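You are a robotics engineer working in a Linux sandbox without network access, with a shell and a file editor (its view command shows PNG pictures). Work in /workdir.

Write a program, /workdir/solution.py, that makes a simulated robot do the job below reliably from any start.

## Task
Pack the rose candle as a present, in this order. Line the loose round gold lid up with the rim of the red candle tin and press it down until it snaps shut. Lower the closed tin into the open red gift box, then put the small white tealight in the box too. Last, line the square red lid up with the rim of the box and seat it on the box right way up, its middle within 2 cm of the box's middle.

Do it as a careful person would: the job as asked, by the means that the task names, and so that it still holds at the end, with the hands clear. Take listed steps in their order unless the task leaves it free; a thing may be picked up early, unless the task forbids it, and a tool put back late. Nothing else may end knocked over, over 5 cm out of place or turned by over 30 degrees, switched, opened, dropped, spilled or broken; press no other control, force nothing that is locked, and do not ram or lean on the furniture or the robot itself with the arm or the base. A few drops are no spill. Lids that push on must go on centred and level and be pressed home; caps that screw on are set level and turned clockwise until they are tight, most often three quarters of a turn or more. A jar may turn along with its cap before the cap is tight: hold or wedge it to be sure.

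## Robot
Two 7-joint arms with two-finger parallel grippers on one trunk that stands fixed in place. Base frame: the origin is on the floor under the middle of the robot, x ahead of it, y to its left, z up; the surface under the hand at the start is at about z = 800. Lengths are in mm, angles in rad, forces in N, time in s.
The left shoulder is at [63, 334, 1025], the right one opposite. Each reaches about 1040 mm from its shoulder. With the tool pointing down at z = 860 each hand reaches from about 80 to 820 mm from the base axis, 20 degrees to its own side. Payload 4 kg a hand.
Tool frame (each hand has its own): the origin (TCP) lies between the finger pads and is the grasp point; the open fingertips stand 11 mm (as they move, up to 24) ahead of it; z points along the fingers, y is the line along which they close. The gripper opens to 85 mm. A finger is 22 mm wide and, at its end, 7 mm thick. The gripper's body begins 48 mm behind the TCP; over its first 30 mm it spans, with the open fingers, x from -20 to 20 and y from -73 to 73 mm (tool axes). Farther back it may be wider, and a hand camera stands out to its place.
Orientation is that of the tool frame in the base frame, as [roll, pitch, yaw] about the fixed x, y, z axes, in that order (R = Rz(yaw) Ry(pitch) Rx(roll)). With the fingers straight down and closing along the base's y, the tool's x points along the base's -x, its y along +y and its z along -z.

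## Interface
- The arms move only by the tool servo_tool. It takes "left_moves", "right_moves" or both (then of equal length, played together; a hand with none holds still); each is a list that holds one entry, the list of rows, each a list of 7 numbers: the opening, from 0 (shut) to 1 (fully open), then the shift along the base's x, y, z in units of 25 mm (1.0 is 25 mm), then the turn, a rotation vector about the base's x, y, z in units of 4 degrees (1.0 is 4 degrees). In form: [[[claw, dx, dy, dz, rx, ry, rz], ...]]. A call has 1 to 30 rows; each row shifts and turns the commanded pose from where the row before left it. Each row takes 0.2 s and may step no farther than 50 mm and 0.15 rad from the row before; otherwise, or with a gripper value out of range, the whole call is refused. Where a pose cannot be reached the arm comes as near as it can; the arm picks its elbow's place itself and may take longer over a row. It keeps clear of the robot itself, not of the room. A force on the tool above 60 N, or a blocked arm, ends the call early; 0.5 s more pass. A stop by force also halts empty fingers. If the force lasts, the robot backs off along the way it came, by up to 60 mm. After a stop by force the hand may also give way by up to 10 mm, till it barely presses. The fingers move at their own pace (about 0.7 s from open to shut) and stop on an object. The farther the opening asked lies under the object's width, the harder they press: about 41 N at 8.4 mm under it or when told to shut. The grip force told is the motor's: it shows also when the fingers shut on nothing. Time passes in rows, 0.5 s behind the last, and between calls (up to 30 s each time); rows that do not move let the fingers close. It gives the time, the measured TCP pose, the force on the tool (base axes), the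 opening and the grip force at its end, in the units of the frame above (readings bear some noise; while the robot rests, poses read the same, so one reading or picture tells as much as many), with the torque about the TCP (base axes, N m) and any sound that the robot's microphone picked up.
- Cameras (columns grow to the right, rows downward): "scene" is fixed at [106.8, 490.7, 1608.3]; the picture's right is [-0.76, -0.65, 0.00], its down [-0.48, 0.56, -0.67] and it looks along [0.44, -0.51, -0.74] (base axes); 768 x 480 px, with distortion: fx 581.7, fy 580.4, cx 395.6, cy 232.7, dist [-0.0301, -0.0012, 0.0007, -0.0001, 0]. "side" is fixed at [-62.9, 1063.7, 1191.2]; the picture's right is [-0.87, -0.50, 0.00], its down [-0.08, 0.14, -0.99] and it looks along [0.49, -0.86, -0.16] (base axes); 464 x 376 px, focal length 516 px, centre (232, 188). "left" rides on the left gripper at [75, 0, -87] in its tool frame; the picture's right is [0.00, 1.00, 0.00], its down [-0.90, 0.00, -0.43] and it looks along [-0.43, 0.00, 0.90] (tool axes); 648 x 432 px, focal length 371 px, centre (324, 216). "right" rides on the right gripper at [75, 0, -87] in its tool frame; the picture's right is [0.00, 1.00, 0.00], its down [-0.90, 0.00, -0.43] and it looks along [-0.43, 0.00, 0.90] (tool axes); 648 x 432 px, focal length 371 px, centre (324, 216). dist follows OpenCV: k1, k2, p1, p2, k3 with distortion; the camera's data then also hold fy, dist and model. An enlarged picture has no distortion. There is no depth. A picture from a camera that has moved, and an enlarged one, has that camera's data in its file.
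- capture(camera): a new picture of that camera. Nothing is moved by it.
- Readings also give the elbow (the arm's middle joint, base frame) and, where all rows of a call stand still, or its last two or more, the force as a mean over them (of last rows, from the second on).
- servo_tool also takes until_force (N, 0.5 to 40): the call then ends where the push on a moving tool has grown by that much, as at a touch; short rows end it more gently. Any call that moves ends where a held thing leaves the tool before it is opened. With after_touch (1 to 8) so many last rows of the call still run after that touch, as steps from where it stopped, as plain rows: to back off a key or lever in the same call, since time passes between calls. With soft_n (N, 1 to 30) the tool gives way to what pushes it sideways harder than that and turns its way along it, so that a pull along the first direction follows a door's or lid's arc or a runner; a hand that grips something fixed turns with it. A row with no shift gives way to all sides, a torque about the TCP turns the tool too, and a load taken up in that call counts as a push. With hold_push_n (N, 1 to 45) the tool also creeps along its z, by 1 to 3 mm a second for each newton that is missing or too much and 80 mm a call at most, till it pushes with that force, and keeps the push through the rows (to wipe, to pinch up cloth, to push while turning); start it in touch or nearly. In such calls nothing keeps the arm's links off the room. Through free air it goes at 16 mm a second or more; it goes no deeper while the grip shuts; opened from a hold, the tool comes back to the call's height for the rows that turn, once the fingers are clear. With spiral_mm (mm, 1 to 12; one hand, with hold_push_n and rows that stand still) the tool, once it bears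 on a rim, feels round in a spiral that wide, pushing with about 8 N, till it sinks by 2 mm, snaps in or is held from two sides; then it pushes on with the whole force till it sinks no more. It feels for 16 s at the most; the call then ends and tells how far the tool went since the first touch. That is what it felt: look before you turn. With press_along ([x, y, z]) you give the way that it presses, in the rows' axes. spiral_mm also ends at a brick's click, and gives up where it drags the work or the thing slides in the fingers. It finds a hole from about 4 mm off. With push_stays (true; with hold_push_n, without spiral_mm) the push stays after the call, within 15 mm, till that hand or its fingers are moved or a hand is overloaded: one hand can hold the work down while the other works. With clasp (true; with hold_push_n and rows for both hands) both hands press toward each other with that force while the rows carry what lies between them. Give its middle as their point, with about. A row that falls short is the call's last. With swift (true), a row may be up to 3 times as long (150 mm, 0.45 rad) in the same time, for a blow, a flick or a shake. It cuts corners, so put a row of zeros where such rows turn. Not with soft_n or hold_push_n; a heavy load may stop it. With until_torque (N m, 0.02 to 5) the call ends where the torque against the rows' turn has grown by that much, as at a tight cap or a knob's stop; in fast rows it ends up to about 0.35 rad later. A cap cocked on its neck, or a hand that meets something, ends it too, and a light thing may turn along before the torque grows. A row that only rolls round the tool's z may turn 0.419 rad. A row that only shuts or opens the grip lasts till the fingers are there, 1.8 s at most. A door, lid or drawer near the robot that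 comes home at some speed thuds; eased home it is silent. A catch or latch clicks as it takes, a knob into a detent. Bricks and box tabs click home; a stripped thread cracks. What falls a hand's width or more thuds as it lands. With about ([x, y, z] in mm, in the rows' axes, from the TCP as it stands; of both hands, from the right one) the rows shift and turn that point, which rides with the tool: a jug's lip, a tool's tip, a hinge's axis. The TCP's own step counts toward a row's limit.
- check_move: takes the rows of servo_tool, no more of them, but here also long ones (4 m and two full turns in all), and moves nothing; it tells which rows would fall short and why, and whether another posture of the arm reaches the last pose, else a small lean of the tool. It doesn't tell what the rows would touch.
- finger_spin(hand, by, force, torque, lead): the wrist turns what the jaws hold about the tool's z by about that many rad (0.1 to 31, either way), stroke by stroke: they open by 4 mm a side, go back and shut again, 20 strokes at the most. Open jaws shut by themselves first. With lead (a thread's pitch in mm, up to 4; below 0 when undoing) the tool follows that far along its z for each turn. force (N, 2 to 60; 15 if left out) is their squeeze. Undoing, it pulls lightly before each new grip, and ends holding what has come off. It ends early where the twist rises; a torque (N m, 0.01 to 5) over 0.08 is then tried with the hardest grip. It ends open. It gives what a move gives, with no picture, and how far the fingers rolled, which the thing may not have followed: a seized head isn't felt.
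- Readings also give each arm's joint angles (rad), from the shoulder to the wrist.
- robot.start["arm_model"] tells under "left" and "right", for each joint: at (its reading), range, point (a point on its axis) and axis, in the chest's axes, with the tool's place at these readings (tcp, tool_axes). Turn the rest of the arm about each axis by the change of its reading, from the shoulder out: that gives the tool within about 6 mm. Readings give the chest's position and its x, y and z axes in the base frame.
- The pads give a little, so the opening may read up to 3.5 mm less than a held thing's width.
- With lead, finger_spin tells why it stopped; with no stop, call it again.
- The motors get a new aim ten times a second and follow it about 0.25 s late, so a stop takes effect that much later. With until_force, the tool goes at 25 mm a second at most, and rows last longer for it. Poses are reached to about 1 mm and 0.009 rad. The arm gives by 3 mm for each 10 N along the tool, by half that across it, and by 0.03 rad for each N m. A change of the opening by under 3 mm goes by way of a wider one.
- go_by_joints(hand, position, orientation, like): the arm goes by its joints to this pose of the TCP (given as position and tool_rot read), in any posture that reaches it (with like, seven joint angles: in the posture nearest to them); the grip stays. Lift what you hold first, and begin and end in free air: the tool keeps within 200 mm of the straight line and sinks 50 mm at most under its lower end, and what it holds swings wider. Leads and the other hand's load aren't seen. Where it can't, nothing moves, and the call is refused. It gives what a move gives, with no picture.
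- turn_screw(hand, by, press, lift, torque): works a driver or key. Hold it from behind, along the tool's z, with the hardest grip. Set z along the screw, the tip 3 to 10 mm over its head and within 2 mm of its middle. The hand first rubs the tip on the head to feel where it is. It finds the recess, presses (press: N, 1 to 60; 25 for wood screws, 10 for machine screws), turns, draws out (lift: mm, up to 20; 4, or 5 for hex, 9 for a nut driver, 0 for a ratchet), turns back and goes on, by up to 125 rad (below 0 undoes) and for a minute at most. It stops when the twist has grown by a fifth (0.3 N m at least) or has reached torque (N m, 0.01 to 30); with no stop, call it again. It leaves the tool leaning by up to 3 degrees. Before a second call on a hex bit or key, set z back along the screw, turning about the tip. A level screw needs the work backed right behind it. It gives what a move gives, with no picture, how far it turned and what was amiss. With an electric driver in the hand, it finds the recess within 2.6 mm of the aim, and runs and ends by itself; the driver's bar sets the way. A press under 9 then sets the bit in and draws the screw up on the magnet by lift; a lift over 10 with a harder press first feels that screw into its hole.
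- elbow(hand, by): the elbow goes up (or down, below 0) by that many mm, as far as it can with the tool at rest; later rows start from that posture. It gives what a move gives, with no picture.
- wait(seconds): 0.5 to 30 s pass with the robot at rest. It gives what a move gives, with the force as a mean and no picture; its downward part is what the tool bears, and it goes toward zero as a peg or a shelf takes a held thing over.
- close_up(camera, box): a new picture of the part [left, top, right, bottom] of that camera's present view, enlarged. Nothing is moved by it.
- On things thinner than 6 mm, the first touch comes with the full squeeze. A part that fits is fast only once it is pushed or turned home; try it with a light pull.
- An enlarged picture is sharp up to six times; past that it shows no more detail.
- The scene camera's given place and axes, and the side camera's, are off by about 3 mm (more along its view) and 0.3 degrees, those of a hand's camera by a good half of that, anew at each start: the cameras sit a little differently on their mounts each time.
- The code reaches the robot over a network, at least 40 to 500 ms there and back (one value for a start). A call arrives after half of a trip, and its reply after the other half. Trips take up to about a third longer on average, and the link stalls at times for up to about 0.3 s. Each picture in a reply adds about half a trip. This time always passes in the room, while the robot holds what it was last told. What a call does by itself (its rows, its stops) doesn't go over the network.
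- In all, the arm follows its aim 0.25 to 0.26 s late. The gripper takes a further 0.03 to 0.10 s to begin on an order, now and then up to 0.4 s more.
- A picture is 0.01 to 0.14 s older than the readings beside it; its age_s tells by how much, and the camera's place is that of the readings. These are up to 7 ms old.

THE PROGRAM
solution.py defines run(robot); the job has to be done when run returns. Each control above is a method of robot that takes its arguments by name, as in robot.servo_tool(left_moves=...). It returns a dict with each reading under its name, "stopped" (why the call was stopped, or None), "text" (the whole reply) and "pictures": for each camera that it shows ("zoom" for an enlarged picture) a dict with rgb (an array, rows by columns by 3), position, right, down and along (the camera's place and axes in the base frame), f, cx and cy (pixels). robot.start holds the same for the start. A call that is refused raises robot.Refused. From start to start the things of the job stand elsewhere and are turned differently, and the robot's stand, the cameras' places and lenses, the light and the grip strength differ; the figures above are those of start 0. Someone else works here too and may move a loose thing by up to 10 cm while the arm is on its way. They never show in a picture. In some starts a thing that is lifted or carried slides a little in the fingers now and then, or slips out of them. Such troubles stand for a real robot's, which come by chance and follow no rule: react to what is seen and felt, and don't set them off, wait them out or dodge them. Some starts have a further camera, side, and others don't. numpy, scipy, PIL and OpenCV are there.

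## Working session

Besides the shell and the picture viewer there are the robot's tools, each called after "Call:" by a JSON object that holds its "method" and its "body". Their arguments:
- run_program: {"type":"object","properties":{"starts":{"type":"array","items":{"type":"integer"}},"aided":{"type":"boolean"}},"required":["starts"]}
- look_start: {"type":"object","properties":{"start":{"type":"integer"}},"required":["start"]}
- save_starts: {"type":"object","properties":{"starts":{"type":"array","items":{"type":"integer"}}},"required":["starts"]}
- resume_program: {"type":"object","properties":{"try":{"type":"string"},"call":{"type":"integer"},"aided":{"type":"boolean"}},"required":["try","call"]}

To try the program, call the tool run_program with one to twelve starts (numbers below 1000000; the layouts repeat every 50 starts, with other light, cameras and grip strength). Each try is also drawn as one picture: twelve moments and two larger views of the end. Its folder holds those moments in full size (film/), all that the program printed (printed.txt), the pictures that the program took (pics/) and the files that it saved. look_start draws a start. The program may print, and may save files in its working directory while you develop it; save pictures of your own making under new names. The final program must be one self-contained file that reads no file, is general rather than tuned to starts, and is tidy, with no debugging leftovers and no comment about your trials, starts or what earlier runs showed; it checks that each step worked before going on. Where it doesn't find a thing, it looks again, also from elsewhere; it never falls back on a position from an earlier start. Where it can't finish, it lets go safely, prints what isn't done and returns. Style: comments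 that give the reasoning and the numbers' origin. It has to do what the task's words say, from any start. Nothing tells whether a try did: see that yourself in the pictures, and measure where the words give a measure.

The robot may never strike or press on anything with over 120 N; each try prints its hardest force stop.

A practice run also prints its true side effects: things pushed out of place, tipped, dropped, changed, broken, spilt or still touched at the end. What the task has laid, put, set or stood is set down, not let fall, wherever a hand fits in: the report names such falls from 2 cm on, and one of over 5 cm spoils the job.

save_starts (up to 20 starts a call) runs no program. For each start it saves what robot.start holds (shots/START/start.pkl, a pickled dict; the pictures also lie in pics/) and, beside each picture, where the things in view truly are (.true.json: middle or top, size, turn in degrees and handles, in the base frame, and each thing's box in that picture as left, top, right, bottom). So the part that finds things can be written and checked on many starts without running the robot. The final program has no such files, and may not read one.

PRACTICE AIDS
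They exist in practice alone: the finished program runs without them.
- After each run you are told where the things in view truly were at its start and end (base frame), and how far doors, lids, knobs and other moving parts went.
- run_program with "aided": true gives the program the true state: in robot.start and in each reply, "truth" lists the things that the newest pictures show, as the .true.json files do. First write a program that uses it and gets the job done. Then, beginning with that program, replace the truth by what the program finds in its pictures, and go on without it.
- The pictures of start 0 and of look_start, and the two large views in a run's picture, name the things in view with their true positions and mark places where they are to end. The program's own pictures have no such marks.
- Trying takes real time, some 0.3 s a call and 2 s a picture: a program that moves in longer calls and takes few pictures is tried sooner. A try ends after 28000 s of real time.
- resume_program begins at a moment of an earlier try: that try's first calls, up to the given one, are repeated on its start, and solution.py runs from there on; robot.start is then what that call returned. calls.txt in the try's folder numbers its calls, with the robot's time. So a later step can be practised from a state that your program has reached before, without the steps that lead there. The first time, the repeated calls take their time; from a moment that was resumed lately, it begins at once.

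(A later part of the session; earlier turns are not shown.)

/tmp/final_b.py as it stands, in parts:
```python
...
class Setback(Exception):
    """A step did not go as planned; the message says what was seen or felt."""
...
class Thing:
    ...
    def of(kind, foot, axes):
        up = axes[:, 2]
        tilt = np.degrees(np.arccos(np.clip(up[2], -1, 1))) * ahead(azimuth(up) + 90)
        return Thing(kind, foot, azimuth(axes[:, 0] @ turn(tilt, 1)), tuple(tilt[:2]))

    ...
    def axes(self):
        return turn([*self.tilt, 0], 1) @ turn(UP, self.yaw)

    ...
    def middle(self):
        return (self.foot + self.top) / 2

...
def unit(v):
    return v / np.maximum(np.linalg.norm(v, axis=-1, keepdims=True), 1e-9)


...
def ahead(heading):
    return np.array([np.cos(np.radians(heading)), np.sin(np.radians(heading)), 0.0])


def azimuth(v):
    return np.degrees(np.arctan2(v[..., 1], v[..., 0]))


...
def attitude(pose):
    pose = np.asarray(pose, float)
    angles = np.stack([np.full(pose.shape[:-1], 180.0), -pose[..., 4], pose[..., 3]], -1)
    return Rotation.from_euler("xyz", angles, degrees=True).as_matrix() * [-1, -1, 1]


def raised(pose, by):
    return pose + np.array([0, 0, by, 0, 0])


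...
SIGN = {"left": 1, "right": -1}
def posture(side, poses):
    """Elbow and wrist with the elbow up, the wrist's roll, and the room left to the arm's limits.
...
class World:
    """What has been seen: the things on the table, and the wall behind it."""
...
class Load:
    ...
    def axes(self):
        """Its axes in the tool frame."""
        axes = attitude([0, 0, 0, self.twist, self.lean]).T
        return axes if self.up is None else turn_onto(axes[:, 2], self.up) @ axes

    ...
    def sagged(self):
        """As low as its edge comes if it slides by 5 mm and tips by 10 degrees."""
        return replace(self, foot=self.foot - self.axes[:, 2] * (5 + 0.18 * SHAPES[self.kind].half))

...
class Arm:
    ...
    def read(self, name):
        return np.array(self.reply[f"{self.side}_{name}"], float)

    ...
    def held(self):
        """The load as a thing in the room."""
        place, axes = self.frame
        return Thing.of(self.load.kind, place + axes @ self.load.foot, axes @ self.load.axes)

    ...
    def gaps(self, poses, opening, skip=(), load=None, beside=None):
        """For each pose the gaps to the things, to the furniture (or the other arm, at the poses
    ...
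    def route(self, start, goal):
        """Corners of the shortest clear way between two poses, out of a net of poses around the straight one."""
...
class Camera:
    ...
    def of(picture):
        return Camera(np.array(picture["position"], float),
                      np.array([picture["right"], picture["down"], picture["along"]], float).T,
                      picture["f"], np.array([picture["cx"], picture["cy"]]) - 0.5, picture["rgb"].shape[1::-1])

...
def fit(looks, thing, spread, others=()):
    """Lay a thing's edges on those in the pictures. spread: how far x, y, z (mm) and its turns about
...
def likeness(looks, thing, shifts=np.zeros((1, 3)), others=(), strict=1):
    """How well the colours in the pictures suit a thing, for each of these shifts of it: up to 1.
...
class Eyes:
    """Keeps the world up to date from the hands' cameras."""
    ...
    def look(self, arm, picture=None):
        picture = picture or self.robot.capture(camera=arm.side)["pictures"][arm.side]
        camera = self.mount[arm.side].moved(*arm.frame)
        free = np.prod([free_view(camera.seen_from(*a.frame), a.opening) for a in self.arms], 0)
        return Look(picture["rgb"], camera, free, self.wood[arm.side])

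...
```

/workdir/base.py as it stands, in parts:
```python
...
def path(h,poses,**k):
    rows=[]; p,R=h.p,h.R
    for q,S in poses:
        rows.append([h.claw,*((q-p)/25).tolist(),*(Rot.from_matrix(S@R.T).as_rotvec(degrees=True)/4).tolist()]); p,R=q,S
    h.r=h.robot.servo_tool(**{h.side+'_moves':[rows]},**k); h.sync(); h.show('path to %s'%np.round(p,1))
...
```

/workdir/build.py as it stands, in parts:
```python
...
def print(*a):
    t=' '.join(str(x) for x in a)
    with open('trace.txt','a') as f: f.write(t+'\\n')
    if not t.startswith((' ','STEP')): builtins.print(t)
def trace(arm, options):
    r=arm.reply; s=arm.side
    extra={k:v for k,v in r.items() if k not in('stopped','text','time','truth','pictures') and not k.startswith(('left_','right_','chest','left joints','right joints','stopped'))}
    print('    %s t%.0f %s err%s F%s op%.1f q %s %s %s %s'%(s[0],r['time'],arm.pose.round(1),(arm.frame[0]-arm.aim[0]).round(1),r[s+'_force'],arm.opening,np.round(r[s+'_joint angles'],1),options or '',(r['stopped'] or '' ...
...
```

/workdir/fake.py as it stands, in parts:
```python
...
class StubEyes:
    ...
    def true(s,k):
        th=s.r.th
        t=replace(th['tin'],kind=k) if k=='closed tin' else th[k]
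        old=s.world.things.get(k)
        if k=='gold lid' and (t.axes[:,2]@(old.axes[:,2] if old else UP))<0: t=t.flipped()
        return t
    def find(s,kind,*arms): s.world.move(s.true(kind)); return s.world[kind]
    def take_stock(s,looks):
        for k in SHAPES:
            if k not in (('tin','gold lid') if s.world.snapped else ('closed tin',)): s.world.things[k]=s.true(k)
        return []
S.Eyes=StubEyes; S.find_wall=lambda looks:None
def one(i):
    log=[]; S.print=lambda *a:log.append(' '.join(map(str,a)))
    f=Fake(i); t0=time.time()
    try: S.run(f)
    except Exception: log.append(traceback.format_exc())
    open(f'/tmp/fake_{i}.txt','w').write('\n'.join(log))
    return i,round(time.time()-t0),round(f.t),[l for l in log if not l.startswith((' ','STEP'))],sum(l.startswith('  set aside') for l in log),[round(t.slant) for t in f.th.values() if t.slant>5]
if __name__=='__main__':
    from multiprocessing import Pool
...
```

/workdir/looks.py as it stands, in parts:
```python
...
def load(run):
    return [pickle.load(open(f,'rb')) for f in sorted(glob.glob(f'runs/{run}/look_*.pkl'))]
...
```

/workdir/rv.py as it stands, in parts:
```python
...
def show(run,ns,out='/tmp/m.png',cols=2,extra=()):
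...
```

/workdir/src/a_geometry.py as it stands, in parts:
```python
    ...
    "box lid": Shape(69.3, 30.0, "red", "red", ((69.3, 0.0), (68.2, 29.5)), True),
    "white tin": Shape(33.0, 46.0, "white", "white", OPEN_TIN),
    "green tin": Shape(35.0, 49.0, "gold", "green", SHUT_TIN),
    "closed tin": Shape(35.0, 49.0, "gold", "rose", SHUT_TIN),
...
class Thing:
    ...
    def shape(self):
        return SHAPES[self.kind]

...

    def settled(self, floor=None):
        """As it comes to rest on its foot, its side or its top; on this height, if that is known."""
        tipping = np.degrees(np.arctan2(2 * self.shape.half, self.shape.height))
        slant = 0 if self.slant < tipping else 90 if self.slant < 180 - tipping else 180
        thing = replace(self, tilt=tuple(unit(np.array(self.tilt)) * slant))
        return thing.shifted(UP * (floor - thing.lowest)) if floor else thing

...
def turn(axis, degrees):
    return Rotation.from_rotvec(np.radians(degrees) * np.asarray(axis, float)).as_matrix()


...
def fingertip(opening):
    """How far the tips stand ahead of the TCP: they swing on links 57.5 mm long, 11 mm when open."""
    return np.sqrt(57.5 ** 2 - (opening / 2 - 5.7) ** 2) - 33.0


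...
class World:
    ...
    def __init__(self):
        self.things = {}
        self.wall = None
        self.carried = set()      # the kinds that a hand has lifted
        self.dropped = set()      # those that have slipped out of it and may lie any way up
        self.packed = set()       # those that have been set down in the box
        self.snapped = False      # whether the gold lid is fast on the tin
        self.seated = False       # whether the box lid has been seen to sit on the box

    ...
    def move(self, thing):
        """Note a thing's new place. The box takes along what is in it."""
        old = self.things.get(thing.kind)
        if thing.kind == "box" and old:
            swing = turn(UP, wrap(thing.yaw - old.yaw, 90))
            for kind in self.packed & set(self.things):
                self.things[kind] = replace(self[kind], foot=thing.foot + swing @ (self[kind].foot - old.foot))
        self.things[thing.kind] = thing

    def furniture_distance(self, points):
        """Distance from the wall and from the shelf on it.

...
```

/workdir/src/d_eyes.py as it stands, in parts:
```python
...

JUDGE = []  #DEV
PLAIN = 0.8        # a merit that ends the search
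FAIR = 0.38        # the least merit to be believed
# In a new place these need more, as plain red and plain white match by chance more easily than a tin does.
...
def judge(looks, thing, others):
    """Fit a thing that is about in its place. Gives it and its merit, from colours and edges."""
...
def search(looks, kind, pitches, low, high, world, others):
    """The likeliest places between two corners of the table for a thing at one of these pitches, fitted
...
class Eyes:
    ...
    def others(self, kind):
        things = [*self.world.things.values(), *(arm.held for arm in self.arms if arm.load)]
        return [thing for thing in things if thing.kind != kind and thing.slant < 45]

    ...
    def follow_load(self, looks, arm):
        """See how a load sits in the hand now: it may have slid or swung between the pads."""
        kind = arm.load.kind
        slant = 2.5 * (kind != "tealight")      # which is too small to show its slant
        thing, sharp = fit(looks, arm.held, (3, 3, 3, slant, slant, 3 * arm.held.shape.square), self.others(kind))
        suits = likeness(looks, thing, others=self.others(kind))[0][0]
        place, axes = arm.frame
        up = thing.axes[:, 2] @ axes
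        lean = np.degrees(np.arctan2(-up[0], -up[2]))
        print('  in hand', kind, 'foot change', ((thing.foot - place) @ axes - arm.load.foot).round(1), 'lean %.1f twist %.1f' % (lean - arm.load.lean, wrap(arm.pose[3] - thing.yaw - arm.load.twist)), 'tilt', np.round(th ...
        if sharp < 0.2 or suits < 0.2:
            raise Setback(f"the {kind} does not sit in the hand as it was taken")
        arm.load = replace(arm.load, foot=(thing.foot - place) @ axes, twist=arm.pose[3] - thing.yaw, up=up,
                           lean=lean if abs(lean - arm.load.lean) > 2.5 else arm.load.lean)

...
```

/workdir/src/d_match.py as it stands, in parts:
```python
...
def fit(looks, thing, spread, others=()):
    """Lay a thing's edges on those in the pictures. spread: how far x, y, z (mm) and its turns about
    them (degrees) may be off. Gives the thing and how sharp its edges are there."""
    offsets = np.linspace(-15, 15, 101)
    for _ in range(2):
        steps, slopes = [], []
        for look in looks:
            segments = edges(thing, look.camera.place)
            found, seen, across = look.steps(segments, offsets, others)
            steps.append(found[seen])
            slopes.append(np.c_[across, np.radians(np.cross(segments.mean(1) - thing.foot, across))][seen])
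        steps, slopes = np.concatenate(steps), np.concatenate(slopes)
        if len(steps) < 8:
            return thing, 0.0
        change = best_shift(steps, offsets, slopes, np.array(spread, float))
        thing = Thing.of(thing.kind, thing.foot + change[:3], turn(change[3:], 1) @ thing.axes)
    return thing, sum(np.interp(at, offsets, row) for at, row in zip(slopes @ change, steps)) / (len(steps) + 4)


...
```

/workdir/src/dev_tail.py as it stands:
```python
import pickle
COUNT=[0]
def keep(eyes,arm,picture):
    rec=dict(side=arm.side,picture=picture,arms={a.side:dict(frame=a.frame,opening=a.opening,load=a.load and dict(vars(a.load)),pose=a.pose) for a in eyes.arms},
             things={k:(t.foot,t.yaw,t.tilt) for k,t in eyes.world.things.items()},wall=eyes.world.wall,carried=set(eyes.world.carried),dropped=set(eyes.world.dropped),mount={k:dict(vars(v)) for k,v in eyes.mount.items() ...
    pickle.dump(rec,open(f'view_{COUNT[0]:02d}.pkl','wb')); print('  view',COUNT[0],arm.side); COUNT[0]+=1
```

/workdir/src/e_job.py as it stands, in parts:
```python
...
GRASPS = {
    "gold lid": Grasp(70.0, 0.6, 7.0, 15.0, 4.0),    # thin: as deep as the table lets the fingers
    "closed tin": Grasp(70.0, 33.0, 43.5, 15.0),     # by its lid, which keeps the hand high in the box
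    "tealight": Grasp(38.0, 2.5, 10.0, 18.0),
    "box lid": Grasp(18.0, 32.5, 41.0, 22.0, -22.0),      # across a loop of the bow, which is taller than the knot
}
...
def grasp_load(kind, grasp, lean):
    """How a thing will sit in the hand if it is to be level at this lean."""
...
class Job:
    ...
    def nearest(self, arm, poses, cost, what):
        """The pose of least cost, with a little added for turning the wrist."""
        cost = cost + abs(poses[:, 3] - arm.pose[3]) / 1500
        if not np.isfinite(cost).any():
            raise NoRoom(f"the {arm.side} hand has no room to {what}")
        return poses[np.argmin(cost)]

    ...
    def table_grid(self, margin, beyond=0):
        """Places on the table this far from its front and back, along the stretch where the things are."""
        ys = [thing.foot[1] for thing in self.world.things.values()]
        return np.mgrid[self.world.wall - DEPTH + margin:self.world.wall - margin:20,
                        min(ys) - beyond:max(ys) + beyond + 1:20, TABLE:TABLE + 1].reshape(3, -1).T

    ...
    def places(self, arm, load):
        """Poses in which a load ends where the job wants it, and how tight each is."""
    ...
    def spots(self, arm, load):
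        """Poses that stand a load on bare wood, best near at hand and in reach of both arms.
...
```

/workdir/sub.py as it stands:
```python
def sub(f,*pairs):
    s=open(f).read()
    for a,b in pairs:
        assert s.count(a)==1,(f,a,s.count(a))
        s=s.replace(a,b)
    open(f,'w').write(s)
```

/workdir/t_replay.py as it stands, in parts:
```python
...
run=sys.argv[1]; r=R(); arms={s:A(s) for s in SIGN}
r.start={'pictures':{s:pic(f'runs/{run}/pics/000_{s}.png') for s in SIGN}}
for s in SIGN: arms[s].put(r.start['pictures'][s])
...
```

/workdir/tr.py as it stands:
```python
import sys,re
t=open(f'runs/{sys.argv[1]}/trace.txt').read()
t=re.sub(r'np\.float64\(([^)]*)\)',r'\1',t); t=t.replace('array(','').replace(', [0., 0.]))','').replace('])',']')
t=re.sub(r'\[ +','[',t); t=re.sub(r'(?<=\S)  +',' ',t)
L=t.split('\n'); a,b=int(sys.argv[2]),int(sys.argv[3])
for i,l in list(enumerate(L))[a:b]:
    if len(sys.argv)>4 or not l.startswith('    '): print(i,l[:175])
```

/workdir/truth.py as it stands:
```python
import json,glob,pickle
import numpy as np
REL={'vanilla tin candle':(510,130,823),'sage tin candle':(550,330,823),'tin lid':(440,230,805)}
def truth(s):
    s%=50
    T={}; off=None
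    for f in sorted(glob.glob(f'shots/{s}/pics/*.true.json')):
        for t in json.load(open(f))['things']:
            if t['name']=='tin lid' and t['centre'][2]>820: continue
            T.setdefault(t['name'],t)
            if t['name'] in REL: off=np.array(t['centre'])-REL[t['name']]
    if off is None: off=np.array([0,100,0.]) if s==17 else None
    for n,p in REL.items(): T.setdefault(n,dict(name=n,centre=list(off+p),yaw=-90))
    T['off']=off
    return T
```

```bash
cd /workdir && cat > t_33.py <<'EOF'
import sys,json,time; sys.path.insert(0,'src')
from PIL import Image
from e_job import *
import e_job
np.set_printoptions(suppress=True,linewidth=200,precision=1)
MP=np.array([75,0,-87.]); al=unit(np.array([-0.43,0,0.90])); MA=np.array([[0,1,0],np.cross(al,[0,1,0]),al]).T
def pic(f):
    p=json.load(open(f[:-3]+'json')); p['rgb']=np.array(Image.open(f).convert('RGB')); return p
class A(Arm):
    def __init__(s,side,w): s.side=side; s.world=w; s.load=None; s._o=85.; s.put([290,520*SIGN[side],1120.,90*SIGN[side],0])
    def put(s,p): s._p=np.array(p,float); s._f=(s._p[:3],attitude(s._p))
    def frompic(s,p):
        c=Camera.of(p); R=c.axes@MA.T; pl=c.place-R@MP; h=azimuth(R[:,1])-90
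        s._f=(pl,R); s._p=np.array([*pl,h,np.degrees(np.arctan2(R[:,2]@ahead(h),-R[2,2]))])
    pose=property(lambda s:s._p); opening=property(lambda s:s._o); frame=property(lambda s:s._f)
run='runs/027_start33/pics/'
w=World(); arms=[A(s,w) for s in SIGN]; arms[0].other,arms[1].other=arms[::-1]; L,R=arms
class Rb: pass
r=Rb(); r.start={'pictures':{s:pic(run+f'000_{s}.png') for s in SIGN}}
for a in arms: a.frompic(r.start['pictures'][a.side])
e=Eyes(r,w,arms); w.wall=800.
j=Job.__new__(Job); j.world=w; j.arms=arms; j.eyes=e; j.looks=[]; j.failed_grips=[]
for n in ('143_left','145_left','149_right','151_right'):
    for a in arms: a.put([290,520*SIGN[a.side],1120.,90*SIGN[a.side],0])
    a=arms['right' in n]; p=pic(run+n+'.png'); a.frompic(p); j.looks.append(e.look(a,p))
w.things={'box':Thing('box',np.array([499,27,800.]),117),'white tin':Thing('white tin',np.array([510,180,800.])),'green tin':Thing('green tin',np.array([550,380,800.])),
 'closed tin':Thing('closed tin',np.array([500,30,803.])),'tealight':Thing('tealight',np.array([499,30,852.]))}
pl,pr=pic(run+'170_left.png'),pic(run+'171_right.png')
L.frompic(pl); R.frompic(pr); R._o=17.; R.load=grasp_load('box lid',GRASPS['box lid'],0)
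if __name__=='__main__':
    print(R.pose,R.held)
    L.put([290,520,1120,90,0])
    place=j.nearest(R,*j.spots(R,R.load),'x'); print('place',place,posture('right',np.array([R.pose,place]))[2:])
    state=dict(opening=R.opening, load=R.load.sagged(), beside=L.pose[None])
    print(R.gaps(np.array([R.pose,raised(place,25)]),**state))
    t=time.time()
    try: print(R.route(R.pose,raised(place,25)))
    except Setback as x: print(x)
    print(time.time()-t)
EOF
OMP_NUM_THREADS=1 python3 t_33.py
```

```text
  calib left [ 0.5 -1.1  1.5] [0.8 0.8] 0.22
  calib right [ 0.2 -1.2 -1.1] [0.6 0.8] 0.12
  wall 802.0 87.4
[ 484.4    2.2  985.8 -141.7    0.3] Thing(kind='box lid', foot=array([466.9, -11.7, 929. ]), yaw=np.float64(-149.68440480899017), tilt=(np.float64(-0.08406125221241997), np.float64(0.06625683095112174)))Traceback (most recent call last):
  File "/workdir/t_33.py", line 33, in <module>
    place=j.nearest(R,*j.spots(R,R.load),'x'); print('place',place,posture('right',np.array([R.pose,place]))[2:])
  File "/workdir/src/e_job.py", line 83, in nearest
    raise NoRoom(f"the {arm.side} hand has no room to {what}")
a_geometry.NoRoom: the right hand has no room to x
```

```bash
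cd /workdir && python3 - <<'EOF'
from sub import sub
sub('src/a_geometry.py',
('''        self.wall = None
        self.carried''','''        self.wall = None
        self.stretch = []         # the y of each place where a thing was seen: there the table is sure to be
        self.carried'''),
('''        self.things[thing.kind] = thing

''','''        self.things[thing.kind] = thing
        self.stretch.append(thing.foot[1])

'''),
('''    def settled(self, floor=None):''','''    def turned(self, pivot, axis, degrees):
        swing = turn(axis, degrees)
        return Thing.of(self.kind, pivot + swing @ (self.foot - pivot), swing @ self.axes)

    def settled(self, floor=None):'''))
sub('src/e_job.py',
('''along the stretch where the things are."""
        ys = [thing.foot[1] for thing in self.world.things.values()]
''','''along the stretch where things have stood."""
        ys = self.world.stretch
'''))
sub('src/d_eyes.py',
('''        kind = arm.load.kind
        slant = 2.5 * (kind != "tealight")      # which is too small to show its slant
        thing, sharp = fit(looks, arm.held, (3, 3, 3, slant, slant, 3 * arm.held.shape.square), self.others(kind))
        suits = likeness(looks, thing, others=self.others(kind))[0][0]
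        place, axes = arm.frame
''','''        kind, others, (place, axes) = arm.load.kind, self.others(arm.load.kind), arm.frame
        slant = 2.5 * (kind != "tealight")      # which is too small to show its slant
        pads = place + axes[:, 2] * (fingertip(arm.load.width) - 8)
        tries = []
        # A fit reaches some 5 degrees. The box lid hangs off its middle, so its weight may swing it farther.
        for swing in range(-40, 41, 8) if kind == "box lid" else [0]:
            thing, sharp = fit(looks, arm.held.turned(pads, axes[:, 1], swing),
                               (3, 3, 3, slant, slant, 3 * arm.held.shape.square), others)
            tries.append((thing, sharp, likeness(looks, thing, others=others)[0][0]))
        thing, sharp, suits = max(tries, key=lambda t: t[1] * t[2])
        if DEBUG: print([(round(t[0].slant), round(t[1], 2), round(t[2], 2)) for t in tries])  #DEV
'''),
('JUDGE = []  #DEV\n','JUDGE = []  #DEV\nDEBUG = 0  #DEV\n'))
sub('fake.py',("s.world.things[k]=s.true(k)","s.world.move(s.true(k))"))
sub('t_33.py',("if __name__=='__main__':\n","w.stretch=[-214,380]\nimport d_eyes; d_eyes.DEBUG=1\nif __name__=='__main__':\n    t=time.time(); e.follow_load([e.look(L,pl),e.look(R,pr)],R); print(time.time()-t,R.load)\n    poses,risk=j.places(R,R.load); print(np.c_[poses,risk])\n"))
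EOF
OMP_NUM_THREADS=1 python3 t_33.py 2>&1 | sed 's/np.float64(\([^)]*\))/\1/g; s/array//g'
```

```text
  calib left [ 0.5 -1.1  1.5] [0.8 0.8] 0.22
  calib right [ 0.2 -1.2 -1.1] [0.6 0.8] 0.12
  wall 802.0 87.4
[(32, 0.18, 0.07), (27, 0.25, 0.11), (25, 0.23, 0.15), (23, 0.23, 0.15), (7, 0.19, 0.35), (4, 0.19, 0.46), (5, 0.2, 0.41), (34, 0.45, 0.72), (34, 0.49, 0.73), (34, 0.48, 0.73), (34, 0.48, 0.73)]
  in hand box lid foot change [28.1 -2.  12.2] lean 34.5 twist -1.6 tilt [ 23.8 -24.8] sharp 0.49 suits 0.73
2.2211294174194336 Load(kind='box lid', foot=([ 6.1, -2. , 69.1]), lean=34.50961220381038, twist=6.377255865140739, width=18.0, up=([-0.6,  0.1, -0.8]))
[[ 469.4    9.9  930.9 -326.6   34.5    inf]
 [ 516.1   -2.6  930.9 -236.6   34.5    0.1]
 [ 528.6   44.1  930.9 -146.6   34.5    inf]
 [ 481.9   56.6  930.9  -56.6   34.5    0. ]
 [ 469.4    9.9  930.9   33.4   34.5    inf]]
[ 484.4    2.2  985.8 -141.7    0.3] Thing(kind='box lid', foot=([487.7,   7.2, 916.6]), yaw=-147.07069819352253, tilt=(23.775764682435252, -24.79196046703822))
place [ 573.3 -244.6  860.4 -240.    34.5] (([179.7, 224.1]), ([76.2, 64.2]))
[[ -0.6  29.4  76.2  56.4]
 [100.   62.1  58.8   3.3]]
[([ 479., -121., 1035., -142.,    0.]), ([ 501., -183.,  970., -142.,    0.]), ([ 551., -183.,  915., -215.,   26.]), ([ 573.3, -244.6,  885.4, -240. ,   34.5])]
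0.821467399597168
```

```bash
cd /workdir && python3 - <<'EOF'
from sub import sub
sub('src/d_eyes.py',('range(-40, 41, 8)','range(-48, 49, 8)'))
EOF
cat > t_swing.py <<'EOF'
from rv import *
import glob,d_eyes,re
def one(d):
    run=d[5:]; out=[]; L=open(d+'/trace.txt').read().split('\n')
    for i,l in enumerate(L):
        if 'in hand box lid' in l:
            ns=[int(x.split()[1]) for x in L[i-2:i] if x.startswith('  view')]
            if len(ns)<2: continue
            st=[state(run,n) for n in ns]; w,arms,e,_,_=st[-1]; arm=[a for a in arms if a.load][0]
            log=[]; d_eyes.print=lambda *a:log.append(' '.join(map(str,a)))
            try: e.follow_load([s[3] for s in st],arm)
            except Setback as x: log.append(str(x))
            f=lambda s:np.array([float(x) for x in re.findall(r'-?\d+\.\d*',s)])
            a,b=f(l),f(log[0])
            out.append((run,np.round(a[[3,7,8]],2),np.round(b[[3,7,8]],2),np.abs(a[:3]-b[:3]).max().round(1),np.abs(a[3:7]-b[3:7]).max().round(1)))
    return out
if __name__=='__main__':
    from multiprocessing import Pool
    np.set_printoptions(precision=2)
    R=sum(Pool(2).map(one,sum([sorted(glob.glob(f'runs/{p}_start*')) for p in sys.argv[1:]],[])),[])
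    print(len(R),'median diff',np.median([r[3] for r in R]),np.median([r[4] for r in R]))
    for r in R:
        if r[3]>1 or r[4]>1: print(*r)
EOF
OMP_NUM_THREADS=1 python3 t_swing.py 020 024 025 015
```

```text
55 median diff 0.0 0.1
```

```bash
cd /workdir && python3 - <<'EOF'
from sub import sub
sub('fake.py',("    def find(s,kind,*arms): s.world.move(s.true(kind)); return s.world[kind]",
'''    def find(s,kind,*arms):
        for arm in arms:
            if arm.load and arm.load.kind==os.environ.get('ASIDE') and not s.r.fell:
                s.r.fell=True; raise Setback('forced')
            if arm.load and arm.load.kind=='box lid' and os.environ.get('SWING') and not s.r.fell:
                s.r.fell=True; place,axes=arm.frame
                t=arm.held.turned(place+axes[:,2]*(fingertip(18)-8),axes[:,1],-float(os.environ['SWING'])*np.sign(arm.load.foot[0]-(0 if abs(arm.load.lean)<1 else (arm.load.axes[:,2]*-41)[0])))
                up=t.axes[:,2]@axes
                arm.load=replace(arm.load,foot=(t.foot-place)@axes,twist=arm.pose[3]-t.yaw,up=up,lean=np.degrees(np.arctan2(-up[0],-up[2])))
                S.print('swung',round(arm.load.lean),round(arm.held.middle[2]-s.r.th['box lid'].middle[2]))
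                s.r.st[arm.side]['held']=('box lid',arm.load.foot,axes.T@t.axes)
        s.world.move(s.true(kind)); return s.world[kind]'''))
EOF
python3 build.py && export OMP_NUM_THREADS=1 && time ASIDE="box lid" python3 fake.py "range(0,40)" v | cut -c1-220
```

```text
0 12 174 ['Setback: forced.', 'The present is packed.'] 1 []
1 13 175 ['Setback: forced.', 'The present is packed.'] 1 []
2 13 177 ['Setback: forced.', 'The present is packed.'] 1 []
3 15 182 ['Setback: forced.', 'The present is packed.'] 1 []
4 15 162 ['Setback: forced.', 'The present is packed.'] 1 []
5 16 175 ['Setback: forced.', 'The present is packed.'] 1 []
6 17 183 ['Setback: forced.', 'The present is packed.'] 1 []
7 14 182 ['Setback: forced.', 'The present is packed.'] 1 []
8 17 185 ['Setback: forced.', 'The present is packed.'] 1 []
9 14 179 ['Setback: forced.', 'The present is packed.'] 1 []
10 15 185 ['Setback: forced.', 'The present is packed.'] 1 []
11 14 186 ['Setback: forced.', 'The present is packed.'] 1 []
12 13 187 ['Setback: forced.', 'The present is packed.'] 1 []
13 16 185 ['Setback: forced.', 'The present is packed.'] 1 []
14 14 173 ['Setback: forced.', 'The present is packed.'] 1 []
15 18 164 ['Setback: forced.', 'The present is packed.'] 1 []
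16 14 176 ['Setback: forced.', 'The present is packed.'] 1 []
17 17 176 ['Setback: forced.', 'The present is packed.'] 1 []
18 16 186 ['Setback: forced.', 'The present is packed.'] 1 []
19 16 193 ['Setback: forced.', 'The present is packed.'] 1 []
20 16 179 ['Setback: forced.', 'The present is packed.'] 1 []
21 19 177 ['Setback: forced.', 'The present is packed.'] 1 []
22 20 180 ['Setback: forced.', 'The present is packed.'] 1 []
23 20 176 ['Setback: forced.', 'The present is packed.'] 1 []
24 18 177 ['Setback: forced.', 'The present is packed.'] 1 []
25 18 173 ['Setback: forced.', 'The present is packed.'] 1 []
26 16 175 ['Setback: forced.', 'The present is packed.'] 1 []
27 15 184 ['Setback: forced.', 'The present is packed.'] 1 []
28 16 190 ['Setback: forced.', 'The present is packed.'] 1 []
29 12 171 ['Setback: forced.', 'The present is packed.'] 1 []
30 18 175 ['Setback: forced.', 'The present is packed.'] 1 []
31 15 183 ['Setback: forced.', 'The present is packed.'] 1 []
32 17 187 ['Setback: forced.', 'The present is packed.'] 1 []
33 16 176 ['Setback: forced.', 'The present is packed.'] 1 []
34 14 162 ['Setback: forced.', 'The present is packed.'] 1 []
35 16 178 ['Setback: forced.', 'The present is packed.'] 1 []
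36 15 176 ['Setback: forced.', 'The present is packed.'] 1 []
37 20 196 ['Setback: forced.', 'The present is packed.'] 1 []
38 14 184 ['Setback: forced.', 'The present is packed.'] 1 []
39 16 183 ['Setback: forced.', 'The present is packed.'] 1 []
real	5m22.806s
user	10m8.137s
sys	0m9.174s
```

```bash
cd /workdir && export OMP_NUM_THREADS=1 && time SWING=33 python3 fake.py "range(0,40)" v | cut -c1-260
```

```text
0 19 174 ['swung 54 -9', 'Setback: the right hand has no room to put the box lid.', 'The present is packed.'] 1 []
1 14 123 ['swung -43 -8', 'The present is packed.'] 0 []
2 13 124 ['swung 50 -8', 'The present is packed.'] 0 []
3 16 125 ['swung -54 -9', 'The present is packed.'] 0 []
4 12 121 ['swung 33 -8', 'The present is packed.'] 0 []
5 12 120 ['swung 54 -9', 'The present is packed.'] 0 []
6 15 183 ['swung -58 -9', 'Setback: the right hand has no room to put the box lid.', 'The present is packed.'] 1 []
7 9 125 ['swung -43 -8', 'The present is packed.'] 0 []
8 12 126 ['swung -50 -8', 'The present is packed.'] 0 []
9 11 122 ['swung -43 -8', 'The present is packed.'] 0 []
10 11 129 ['swung 50 -8', 'The present is packed.'] 0 []
11 11 130 ['swung 50 -8', 'The present is packed.'] 0 []
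12 11 130 ['swung -43 -8', 'The present is packed.'] 0 []
13 15 126 ['swung -43 -8', 'The present is packed.'] 0 []
14 12 119 ['swung -43 -8', 'The present is packed.'] 0 []
15 15 120 ['swung 33 -8', 'The present is packed.'] 0 []
16 10 124 ['swung 50 -8', 'The present is packed.'] 0 []
17 14 128 ['swung 33 -8', 'The present is packed.'] 0 []
18 11 129 ['swung -43 -8', 'The present is packed.'] 0 []
19 11 134 ['swung -50 -8', 'The present is packed.'] 0 []
20 11 122 ['swung -43 -8', 'The present is packed.'] 0 []
21 13 124 ['swung 50 -8', 'The present is packed.'] 0 []
22 13 126 ['swung -43 -8', 'The present is packed.'] 0 []
23 13 120 ['swung 54 -9', 'The present is packed.'] 0 []
24 14 124 ['swung -43 -8', 'The present is packed.'] 0 []
25 12 125 ['swung -43 -8', 'The present is packed.'] 0 []
26 12 124 ['swung -43 -8', 'The present is packed.'] 0 []
27 12 129 ['swung 54 -9', 'The present is packed.'] 0 []
28 13 133 ['swung -54 -9', 'The present is packed.'] 0 []
29 9 121 ['swung -43 -8', 'The present is packed.'] 0 []
30 14 123 ['swung 43 -8', 'The present is packed.'] 0 []
31 12 130 ['swung 54 -9', 'The present is packed.'] 0 []
32 13 129 ['swung -43 -8', 'The present is packed.'] 0 []
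33 14 121 ['swung 50 -8', 'The present is packed.'] 0 []
34 10 120 ['swung 33 -8', 'The present is packed.'] 0 []
35 12 122 ['swung -43 -8', 'The present is packed.'] 0 []
36 11 121 ['swung 33 -8', 'The present is packed.'] 0 []
37 20 200 ['swung -50 -8', 'Setback: the right hand has no room to put the box lid.', 'The present is packed.'] 1 []
38 12 128 ['swung 43 -8', 'The present is packed.'] 0 []
39 14 128 ['swung 50 -8', 'The present is packed.'] 0 []
real	4m19.364s
user	8m9.780s
sys	0m7.900s
```

Call:
{"method": "run_program", "body": {"starts": [33,8,26]}}

```text
start 33: the program ran to its end; ended at 308 s after 126 calls; force stops 0; side effects: none; picture: runs/028_start33/film.png
truly, at the start (base frame, mm): rose tin candle middle [652.0, 119.0, 823.0], turned 103.0 degrees; gift box middle [470.0, -12.0, 848.0], turned 120.0 degrees; tealight middle [413.0, 164.0, 808.0], turned -15.0 degrees; box lid middle [577.0, -214.0, 826.0], turned -171.0 degrees; tin lid middle [440.0, 280.0, 805.0], turned -90.0 degrees; vanilla tin candle middle [510.0, 180.0, 823.0], turned -90.0 degrees; tin lid middle [550.0, 380.0, 844.0], turned -90.0 degrees; sage tin candle middle [550.0, 380.0, 823.0], turned -90.0 degrees; glass storage jar middle [678.0, 80.0, 1442.0], turned -90.0 degrees
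truly, at the end (base frame, mm): rose tin candle middle [478.0, -6.0, 827.0], turned 141.0 degrees; gift box middle [475.0, -14.0, 848.0], turned 120.0 degrees; tealight middle [478.0, -5.0, 862.0], turned -6.0 degrees; box lid middle [476.0, -14.0, 897.0], turned -150.0 degrees; taper candle middle [469.0, 540.0, 809.0], turned 5.0 degrees; taper candle middle [529.0, 540.0, 809.0], turned 5.0 degrees; tin lid middle [550.0, 380.0, 844.0], turned -90.0 degrees; sage tin candle middle [550.0, 380.0, 823.0], turned -90.0 degrees
truly, parts that move: top sideboard drawer slides from 0 (shut) to 308 (open) mm: 0 at the start, 0 to 0 on the way, 0 at the end; middle sideboard drawer slides from 0 (shut) to 308 (open) mm: 0 at the start, 0 to 0 on the way, 0 at the end
The present is packed.

start 8: the program ran to its end; ended at 274 s after 128 calls; force stops 0; side effects: none; picture: runs/028_start8/film.png
truly, at the start (base frame, mm): rose tin candle middle [720.0, 224.0, 823.0], turned -175.0 degrees; gift box middle [641.0, -8.0, 848.0], turned -155.0 degrees; tealight middle [569.0, 272.0, 808.0], turned -137.0 degrees; box lid middle [645.0, -193.0, 826.0], turned -83.0 degrees; tin lid middle [490.0, 280.0, 805.0], turned -90.0 degrees; vanilla tin candle middle [560.0, 180.0, 823.0], turned -90.0 degrees; tin lid middle [600.0, 380.0, 844.0], turned -90.0 degrees; sage tin candle middle [600.0, 380.0, 823.0], turned -90.0 degrees
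truly, at the end (base frame, mm): rose tin candle middle [660.0, -16.0, 827.0], turned -175.0 degrees; gift box middle [645.0, -10.0, 848.0], turned -155.0 degrees; tealight middle [660.0, -17.0, 862.0], turned -100.0 degrees; box lid middle [645.0, -11.0, 897.0], turned -156.0 degrees; taper candle middle [519.0, 540.0, 809.0], turned 5.0 degrees; taper candle middle [579.0, 540.0, 809.0], turned 5.0 degrees; tin lid middle [600.0, 380.0, 844.0], turned -90.0 degrees
truly, parts that move: top sideboard drawer slides from 0 (shut) to 308 (open) mm: 0 at the start, 0 to 0 on the way, 0 at the end; middle sideboard drawer slides from 0 (shut) to 308 (open) mm: 0 at the start, 0 to 0 on the way, 0 at the end
The present is packed.

start 26: the program ran to its end; ended at 435 s after 166 calls; force stops 0; side effects: none; picture: runs/028_start26/film.png
truly, at the start (base frame, mm): rose tin candle middle [733.0, 314.0, 823.0], turned -72.0 degrees; gift box middle [560.0, 0.0, 848.0], turned -90.0 degrees; tealight middle [669.0, -8.0, 808.0], turned 117.0 degrees; box lid middle [526.0, -204.0, 826.0], turned 10.0 degrees; tin lid middle [490.0, 280.0, 805.0], turned -90.0 degrees; vanilla tin candle middle [560.0, 180.0, 823.0], turned -90.0 degrees; tin lid middle [600.0, 380.0, 844.0], turned -90.0 degrees; sage tin candle middle [600.0, 380.0, 823.0], turned -90.0 degrees
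truly, at the end (base frame, mm): rose tin candle middle [580.0, 66.0, 827.0], turned -61.0 degrees; gift box middle [574.0, 60.0, 848.0], turned -90.0 degrees; tealight middle [581.0, 67.0, 862.0], turned 86.0 degrees; box lid middle [574.0, 58.0, 897.0], turned 0.0 degrees; taper candle middle [519.0, 540.0, 809.0], turned 5.0 degrees; taper candle middle [579.0, 540.0, 809.0], turned 5.0 degrees; tin lid middle [600.0, 380.0, 844.0], turned -90.0 degrees
truly, parts that move: top sideboard drawer slides from 0 (shut) to 308 (open) mm: 0 at the start, 0 to 0 on the way, 0 at the end; middle sideboard drawer slides from 0 (shut) to 308 (open) mm: 0 at the start, 0 to 0 on the way, 0 at the end; right sideboard door turns from 0 (shut) to 108 (open) degrees: 0 at the start, 0 to 0 on the way, 0 at the end
LOOK AGAIN ['tealight'] [582.74036343 623.74872422 800.        ]
LOOK AGAIN ['tealight'] [650.        -23.8210819 800.       ]
Setback: the box is not where it was.
The present is packed.
```

```bash
cd /workdir && for s in 33 8 26; do echo == $s; grep -n "hook\|press:\|Setback\|MISSED\|set \|in hand\|STEP\|SEATED\|LOOK" runs/028_start$s/trace.txt | cut -c1-200; done
```

```text
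== 33
31:STEP close_tin
49:  in hand gold lid foot change [ 0.2 -0.1 -0.4] lean 0.4 twist -0.0 tilt [-0.2  0.2] sharp 0.53 suits 0.84
55:  hook: met True low side under rim 6.1 of 5.5
60:  hook: sunk 6.5 moved [ 4.4  3.6 -6.5]
70:  press: proud 0.9
73:STEP put_tin_in_box
91:  in hand closed tin foot change [ 0.4 -0.1 -0.7] lean -0.6 twist 0.0 tilt [ 0.4 -0.2] sharp 0.60 suits 0.73
99:  set down: met True short 1.5
106:STEP put_tealight_in_box
124:  in hand tealight foot change [ 0.4  0.  -0.9] lean -0.0 twist 0.0 tilt [ 0.1 -0. ] sharp 0.49 suits 0.57
131:  set down: met True short 5.8
138:STEP put_lid_on_box
159:  in hand box lid foot change [ 1.1  0.4 -0.2] lean 0.2 twist -0.2 tilt [-0.1 -0.2] sharp 0.46 suits 0.75
165:  hook: met True low side under rim 10.8 of 10.2
170:  hook: sunk 26.1 moved [  6.4  -1.7 -26.1]
176:  SEATED [ 5.  -0.8 -0.3] [-0.5 -0.2]
== 8
31:STEP close_tin
49:  in hand gold lid foot change [-0.9  0.2  0.6] lean 0.1 twist -0.0 tilt [0.  0.3] sharp 0.52 suits 0.84
55:  hook: met True low side under rim 6.8 of 5.5
60:  hook: sunk 7.2 moved [ 3.2  2.8 -7.2]
70:  press: proud 0.9
73:STEP put_tin_in_box
91:  in hand closed tin foot change [ 0.9  0.2 -0.7] lean 0.5 twist -0.0 tilt [ 0.2 -0.8] sharp 0.45 suits 0.52
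100:  set down: met True short 2.1
107:STEP put_tealight_in_box
125:  in hand tealight foot change [ 0.1  0.2 -0.9] lean 0.0 twist -0.0 tilt [-0.4 -0.3] sharp 0.39 suits 0.56
132:  set down: met True short 2.7
139:STEP put_lid_on_box
160:  in hand box lid foot change [-0.3 -0.1 -0.6] lean -0.3 twist -0.2 tilt [-0.3  0.1] sharp 0.56 suits 0.72
166:  hook: met True low side under rim 9.4 of 10.2
171:  hook: sunk 25.6 moved [  5.1  -2.8 -25.6]
177:  SEATED [ 5.2 -3.1  0.8] [0.4 0.4]
== 26
32:LOOK AGAIN ['tealight'] [582.74036343 623.74872422 800.        ]
44:LOOK AGAIN ['tealight'] [650.        -23.8210819 800.       ]
55:STEP close_tin
74:  in hand gold lid foot change [-0.3  0.1 -0. ] lean -0.2 twist 0.0 tilt [-0.3 -0.3] sharp 0.50 suits 0.61
80:  hook: met True low side under rim 6.9 of 5.5
85:  hook: sunk 7.0 moved [ 4.6  2.8 -7. ]
95:  press: proud 0.9
98:STEP put_tin_in_box
115:  in hand closed tin foot change [ 0.3 -0.1 -0.6] lean -0.6 twist 0.0 tilt [ 0.4 -0.5] sharp 0.53 suits 0.76
119:  in hand closed tin foot change [-0.4  0.2  0.3] lean -0.8 twist 0.0 tilt [ 0.6 -0.6] sharp 0.54 suits 0.79
121:Setback: the box is not where it was.
125:  set aside closed tin [683. 214. 853.  40.  17.] short 8.0
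151:STEP put_tin_in_box
171:  in hand closed tin foot change [-0.1  0.4 -0.1] lean -0.7 twist 0.0 tilt [-0.9  0. ] sharp 0.55 suits 0.63
179:  set down: met True short 1.1
186:STEP put_tealight_in_box
205:  in hand tealight foot change [-2.2 -0.2  5.4] lean -0.0 twist -0.0 tilt [-0.  -0.2] sharp 0.40 suits 0.63
212:  set down: met True short -4.6
219:STEP put_lid_on_box
239:  in hand box lid foot change [ 0.1 -0.3 -0.7] lean -0.3 twist -0.8 tilt [-0.3  0.1] sharp 0.52 suits 0.60
245:  hook: met True low side under rim 9.8 of 10.2
250:  hook: sunk 25.5 moved [  3.6  -4.3 -25.5]
256:  SEATED [ 3.5 -3.9  0.3] [0.1 0.5]
```

```bash
cd /workdir && python3 tr.py 028_start26 112 130 v; python3 tr.py 028_start33 124 136 v; grep -h "set down\|set aside" runs/02[0458]_*/trace.txt | sed 's/.*short //' | sort -n | tr '\n' ' '
```

```text
112     l t203 [559.9 0. 959.7 45.2 17. ] err[-0.2 -1.5 -0.5] F[0.1, -0.1, -2.0] op70.9 q [0.6 0.8 -0.3 1.1 0.5 1.4 1.4] 
113   view 14 left
114   in hand closed tin foot change [0.3 -0.1 -0.6] lean -0.6 twist 0.0 tilt [0.4 -0.5] sharp 0.53 suits 0.76
115   locate box ([574.1, 93.9, 800. ], -1.1 merit 0.31 old ('0.09', [0.18, 0.18, 0.55]) moved 94.7 NOT SURE
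116     l t210 [473.3 23.6 1100.7 45.2 17. ] err[0.9 -3.2 -3. ] F[-0.3, -0.4, -2.1] op70.9 q [0.6 0.5 -0.3 1.1 0.4 1.6 1.4] 
117   view 15 left
118   in hand closed tin foot change [-0.4 0.2 0.3] lean -0.8 twist 0.0 tilt [0.6 -0.6] sharp 0.54 suits 0.79
119   locate box ([586. , 68.9, 800. ], 2.2 merit 0.44 old ('0.00', [0.12, 0.09, 1.03]) moved 73.7 NOT SURE
120 Setback: the box is not where it was.
121     l t221 [684.5 214.3 876.2 39.8 16.8] err[1.5 -0.2 -1.5] F[-0.1, 1.3, -1.4] op70.5 q [0.2 0.8 -0.3 1.2 0.5 1. 1.8] 
122     l t222 [682.1 213.4 877.9 39.8 16.8] err[0.5 -1.2 -1.4] F[0.3, 0.4, -1.7] op70.5 q [0.2 0.8 -0.3 1.2 0.5 1. 1.8] 
123     l t224 [682. 214.3 860.7 39.8 16.8] err[-1. -0.2 23. ] F[-0.3, -0.9, 0.4] op70.5 q [0.2 0.8 -0.3 1.3 0.5 1. 1.8] {'until_force': 3.0} stopped in row 7 (left hand): TOUCH 
124   set aside closed tin [683. 214. 853. 40. 17.] short 8.0
125     l t225 [682. 214.3 860.7 39.8 16.9] err[0. 0. 0.] F[0.0, 1.0, -0.3] op85.2 q [0.2 0.8 -0.3 1.3 0.5 1. 1.8] 
126     l t227 [681.7 214.4 905.1 39.8 16.8] err[-0.3 0.1 -0.6] F[-0.5, 0.0, 0.6] op85.2 q [0.2 0.8 -0.3 1.2 0.5 1.1 1.9] 
127     r t228 [289.8 -521.8 1120.2 -104.9 -0.1] err[-0.2 -1.8 0.2] F[-0.4, -0.2, 0.5] op85.0 q [0. -0.1 0.7 1.7 0. 1.5 2. ] 
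128     l t232 [288.3 517.5 1121.6 75. 0.2] err[-1.7 -2.5 1.6] F[-0.3, 0.2, 0.6] op85.2 q [-0.7 -0. 0. 1.7 -0. 1.5 2.5] 
129     l t234 [288.7 517.4 1121.4 75. 0.2] err[-1.3 -2.6 1.4] F[-0.3, -0.9, -0.3] op85.2 q [-0.7 -0. 0. 1.7 0. 1.5 2.5] 
124   locate box ([470.1, -12.3, 800. ], 30.3 merit 0.81 old ('0.81', [0.46, 0.56, 0.64]) moved 0.3 
125     l t211 [471.1 -6.1 938.4 75.4 10.1] err[-0.7 -0.1 -0.6] F[0.6, 0.2, -0.3] op37.8 q [0.6 0.7 -0.3 1.3 0.4 1.3 0.9] 
126     l t213 [472.2 -6.3 939. 75.4 10.1] err[-0.2 -0.4 -0.5] F[0.5, 0.0, 0.1] op37.8 q [0.6 0.7 -0.3 1.2 0.4 1.3 0.9] 
127     l t216 [472.1 -4.9 903.3 75.4 10.1] err[0.3 1.1 0.8] F[0.2, -0.5, 0.0] op37.8 q [0.6 0.7 -0.3 1.3 0.4 1.2 0.8] {'until_force': 3.0} 
128     l t217 [471.7 -7.1 902.7 75.4 10.1] err[0.3 0. 1.1] F[-0.4, 0.3, -0.5] op37.8 q [0.6 0.7 -0.3 1.3 0.4 1.3 0.8] 
129     l t219 [472.2 -6.6 883.8 75.4 10.1] err[0.4 -0.6 17.8] F[0.0, -0.4, 0.5] op37.8 q [0.6 0.8 -0.3 1.3 0.4 1.2 0.8] {'until_force': 3.0} stopped in row 7 (left hand): TOUCH 
130   set down: met True short 5.8
131     l t222 [472.1 -6.7 883.9 75.4 9.8] err[-0.1 -0.1 0.1] F[-0.4, 1.0, -0.6] op50.3 q [0.6 0.8 -0.3 1.3 0.4 1.2 0.8] 
132     l t224 [472.5 -6.3 953.6 75.4 9.8] err[0.3 0.3 -0.2] F[-0.2, -0.2, 0.0] op50.3 q [0.6 0.7 -0.3 1.2 0.3 1.4 0.9] 
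133   view 18 left
134   locate tealight ([473.2, -2.6, 850.5], 75.4 merit 1.09 old ('1.09', [0.7 , 0.57, 1. ]) moved 7.6 
135   view 19 left
-4.6 -4.0 -3.8 -3.7 -3.6 -3.6 -2.9 -2.9 -1.7 0.0 0.5 0.6 1.0 1.0 1.0 1.0 1.1 1.1 1.1 1.2 1.4 1.4 1.4 1.4 1.4 1.4 1.4 1.4 1.5 1.5 1.5 1.5 1.5 1.5 1.5 1.6 1.6 1.6 1.6 1.7 1.7 1.7 1.9 2.0 2.0 2.0 2.0 2.0 2.0 2.1 2.1 2.1 2.1 2.2 2.3 2.3 2.4 2.7 2.7 2.8 2.9 3.0 3.0 4.0 4.2 4.5 4.5 5.8 8.0 12.6 
```

```bash
cd /workdir && python3 tr.py 028_start26 130 150 | grep "locate box ("; python3 - <<'EOF'
from rv import *
show('028_start26',[14,15],extra=[Thing('box',np.array([570.,62,800]),0.)])
EOF
```

```text
144   locate box ([571.1, 63.6, 800. ], 1.0 merit 1.20 old ('0.16', [0.27, 0.2 , 4.82]) moved 64.3 
```

View /tmp/m.png

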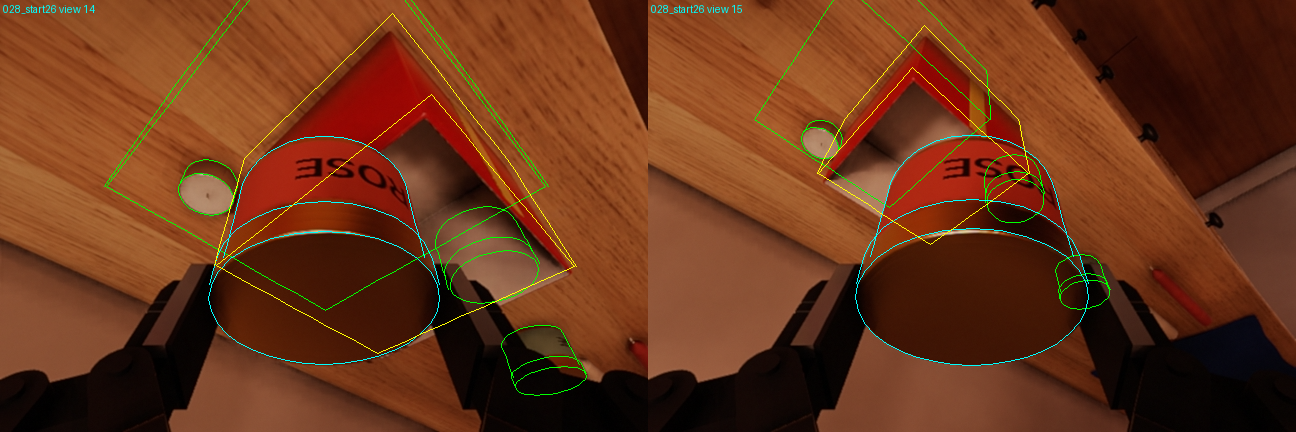

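```bash
cd /workdir && cat > /tmp/t.py <<'EOF'
from rv import *
import d_eyes
for n in (14,15):
    w,arms,e,look,r=state('028_start26',n)
    e.follow_load([look],arms[0]); others=e.others('box')
    for p in ((571,64),(574,72),(578,78),(580,70)):
        t,m=judge([look],Thing('box',np.array([*p,800.]),0.),others); print(n,p,t.foot,round(t.yaw,1),round(m,2),np.round(d_eyes.JUDGE,2).tolist())
    t,s=fit([look],Thing('box',np.array([574,72,800.]),0.),(6,6,6,4,4,4),others); print('free',t,s)
    f=search([look],'box',[0],np.array([430,-130]),np.array([690,130]),w,others); print([(t.foot[:2].round().tolist(),round(t.yaw),round(m,2)) for t,m in f])
    print(arms[0].pose,r['picture']['age_s'] if 'age_s' in r['picture'] else None)
EOF
OMP_NUM_THREADS=1 PYTHONPATH=. python3 /tmp/t.py | sed 's/np.float64(\([^)]*\))/\1/g; s/array//g'
```

```text
Traceback (most recent call last):
  File "/tmp/t.py", line 1, in <module>
    from rv import *
  File "/workdir/rv.py", line 4, in <module>
    from d_eyes import *
  File "/workdir/src/d_eyes.py", line 1, in <module>
    from d_match import *  #DEV
    ^^^^^^^^^^^^^^^^^^^^^
  File "/workdir/src/d_match.py", line 1, in <module>
    from c_view import *  #DEV
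    ^^^^^^^^^^^^^^^^^^^^
  File "/workdir/src/c_view.py", line 1, in <module>
    from b_arm import *  #DEV
    ^^^^^^^^^^^^^^^^^^^
  File "/workdir/src/b_arm.py", line 1, in <module>
    from a_geometry import *  #DEV
    ^^^^^^^^^^^^^^^^^^^^^^^^
  File "/workdir/src/a_geometry.py", line 22, in <module>
    import cv2
ModuleNotFoundError: No module named 'cv2'
```

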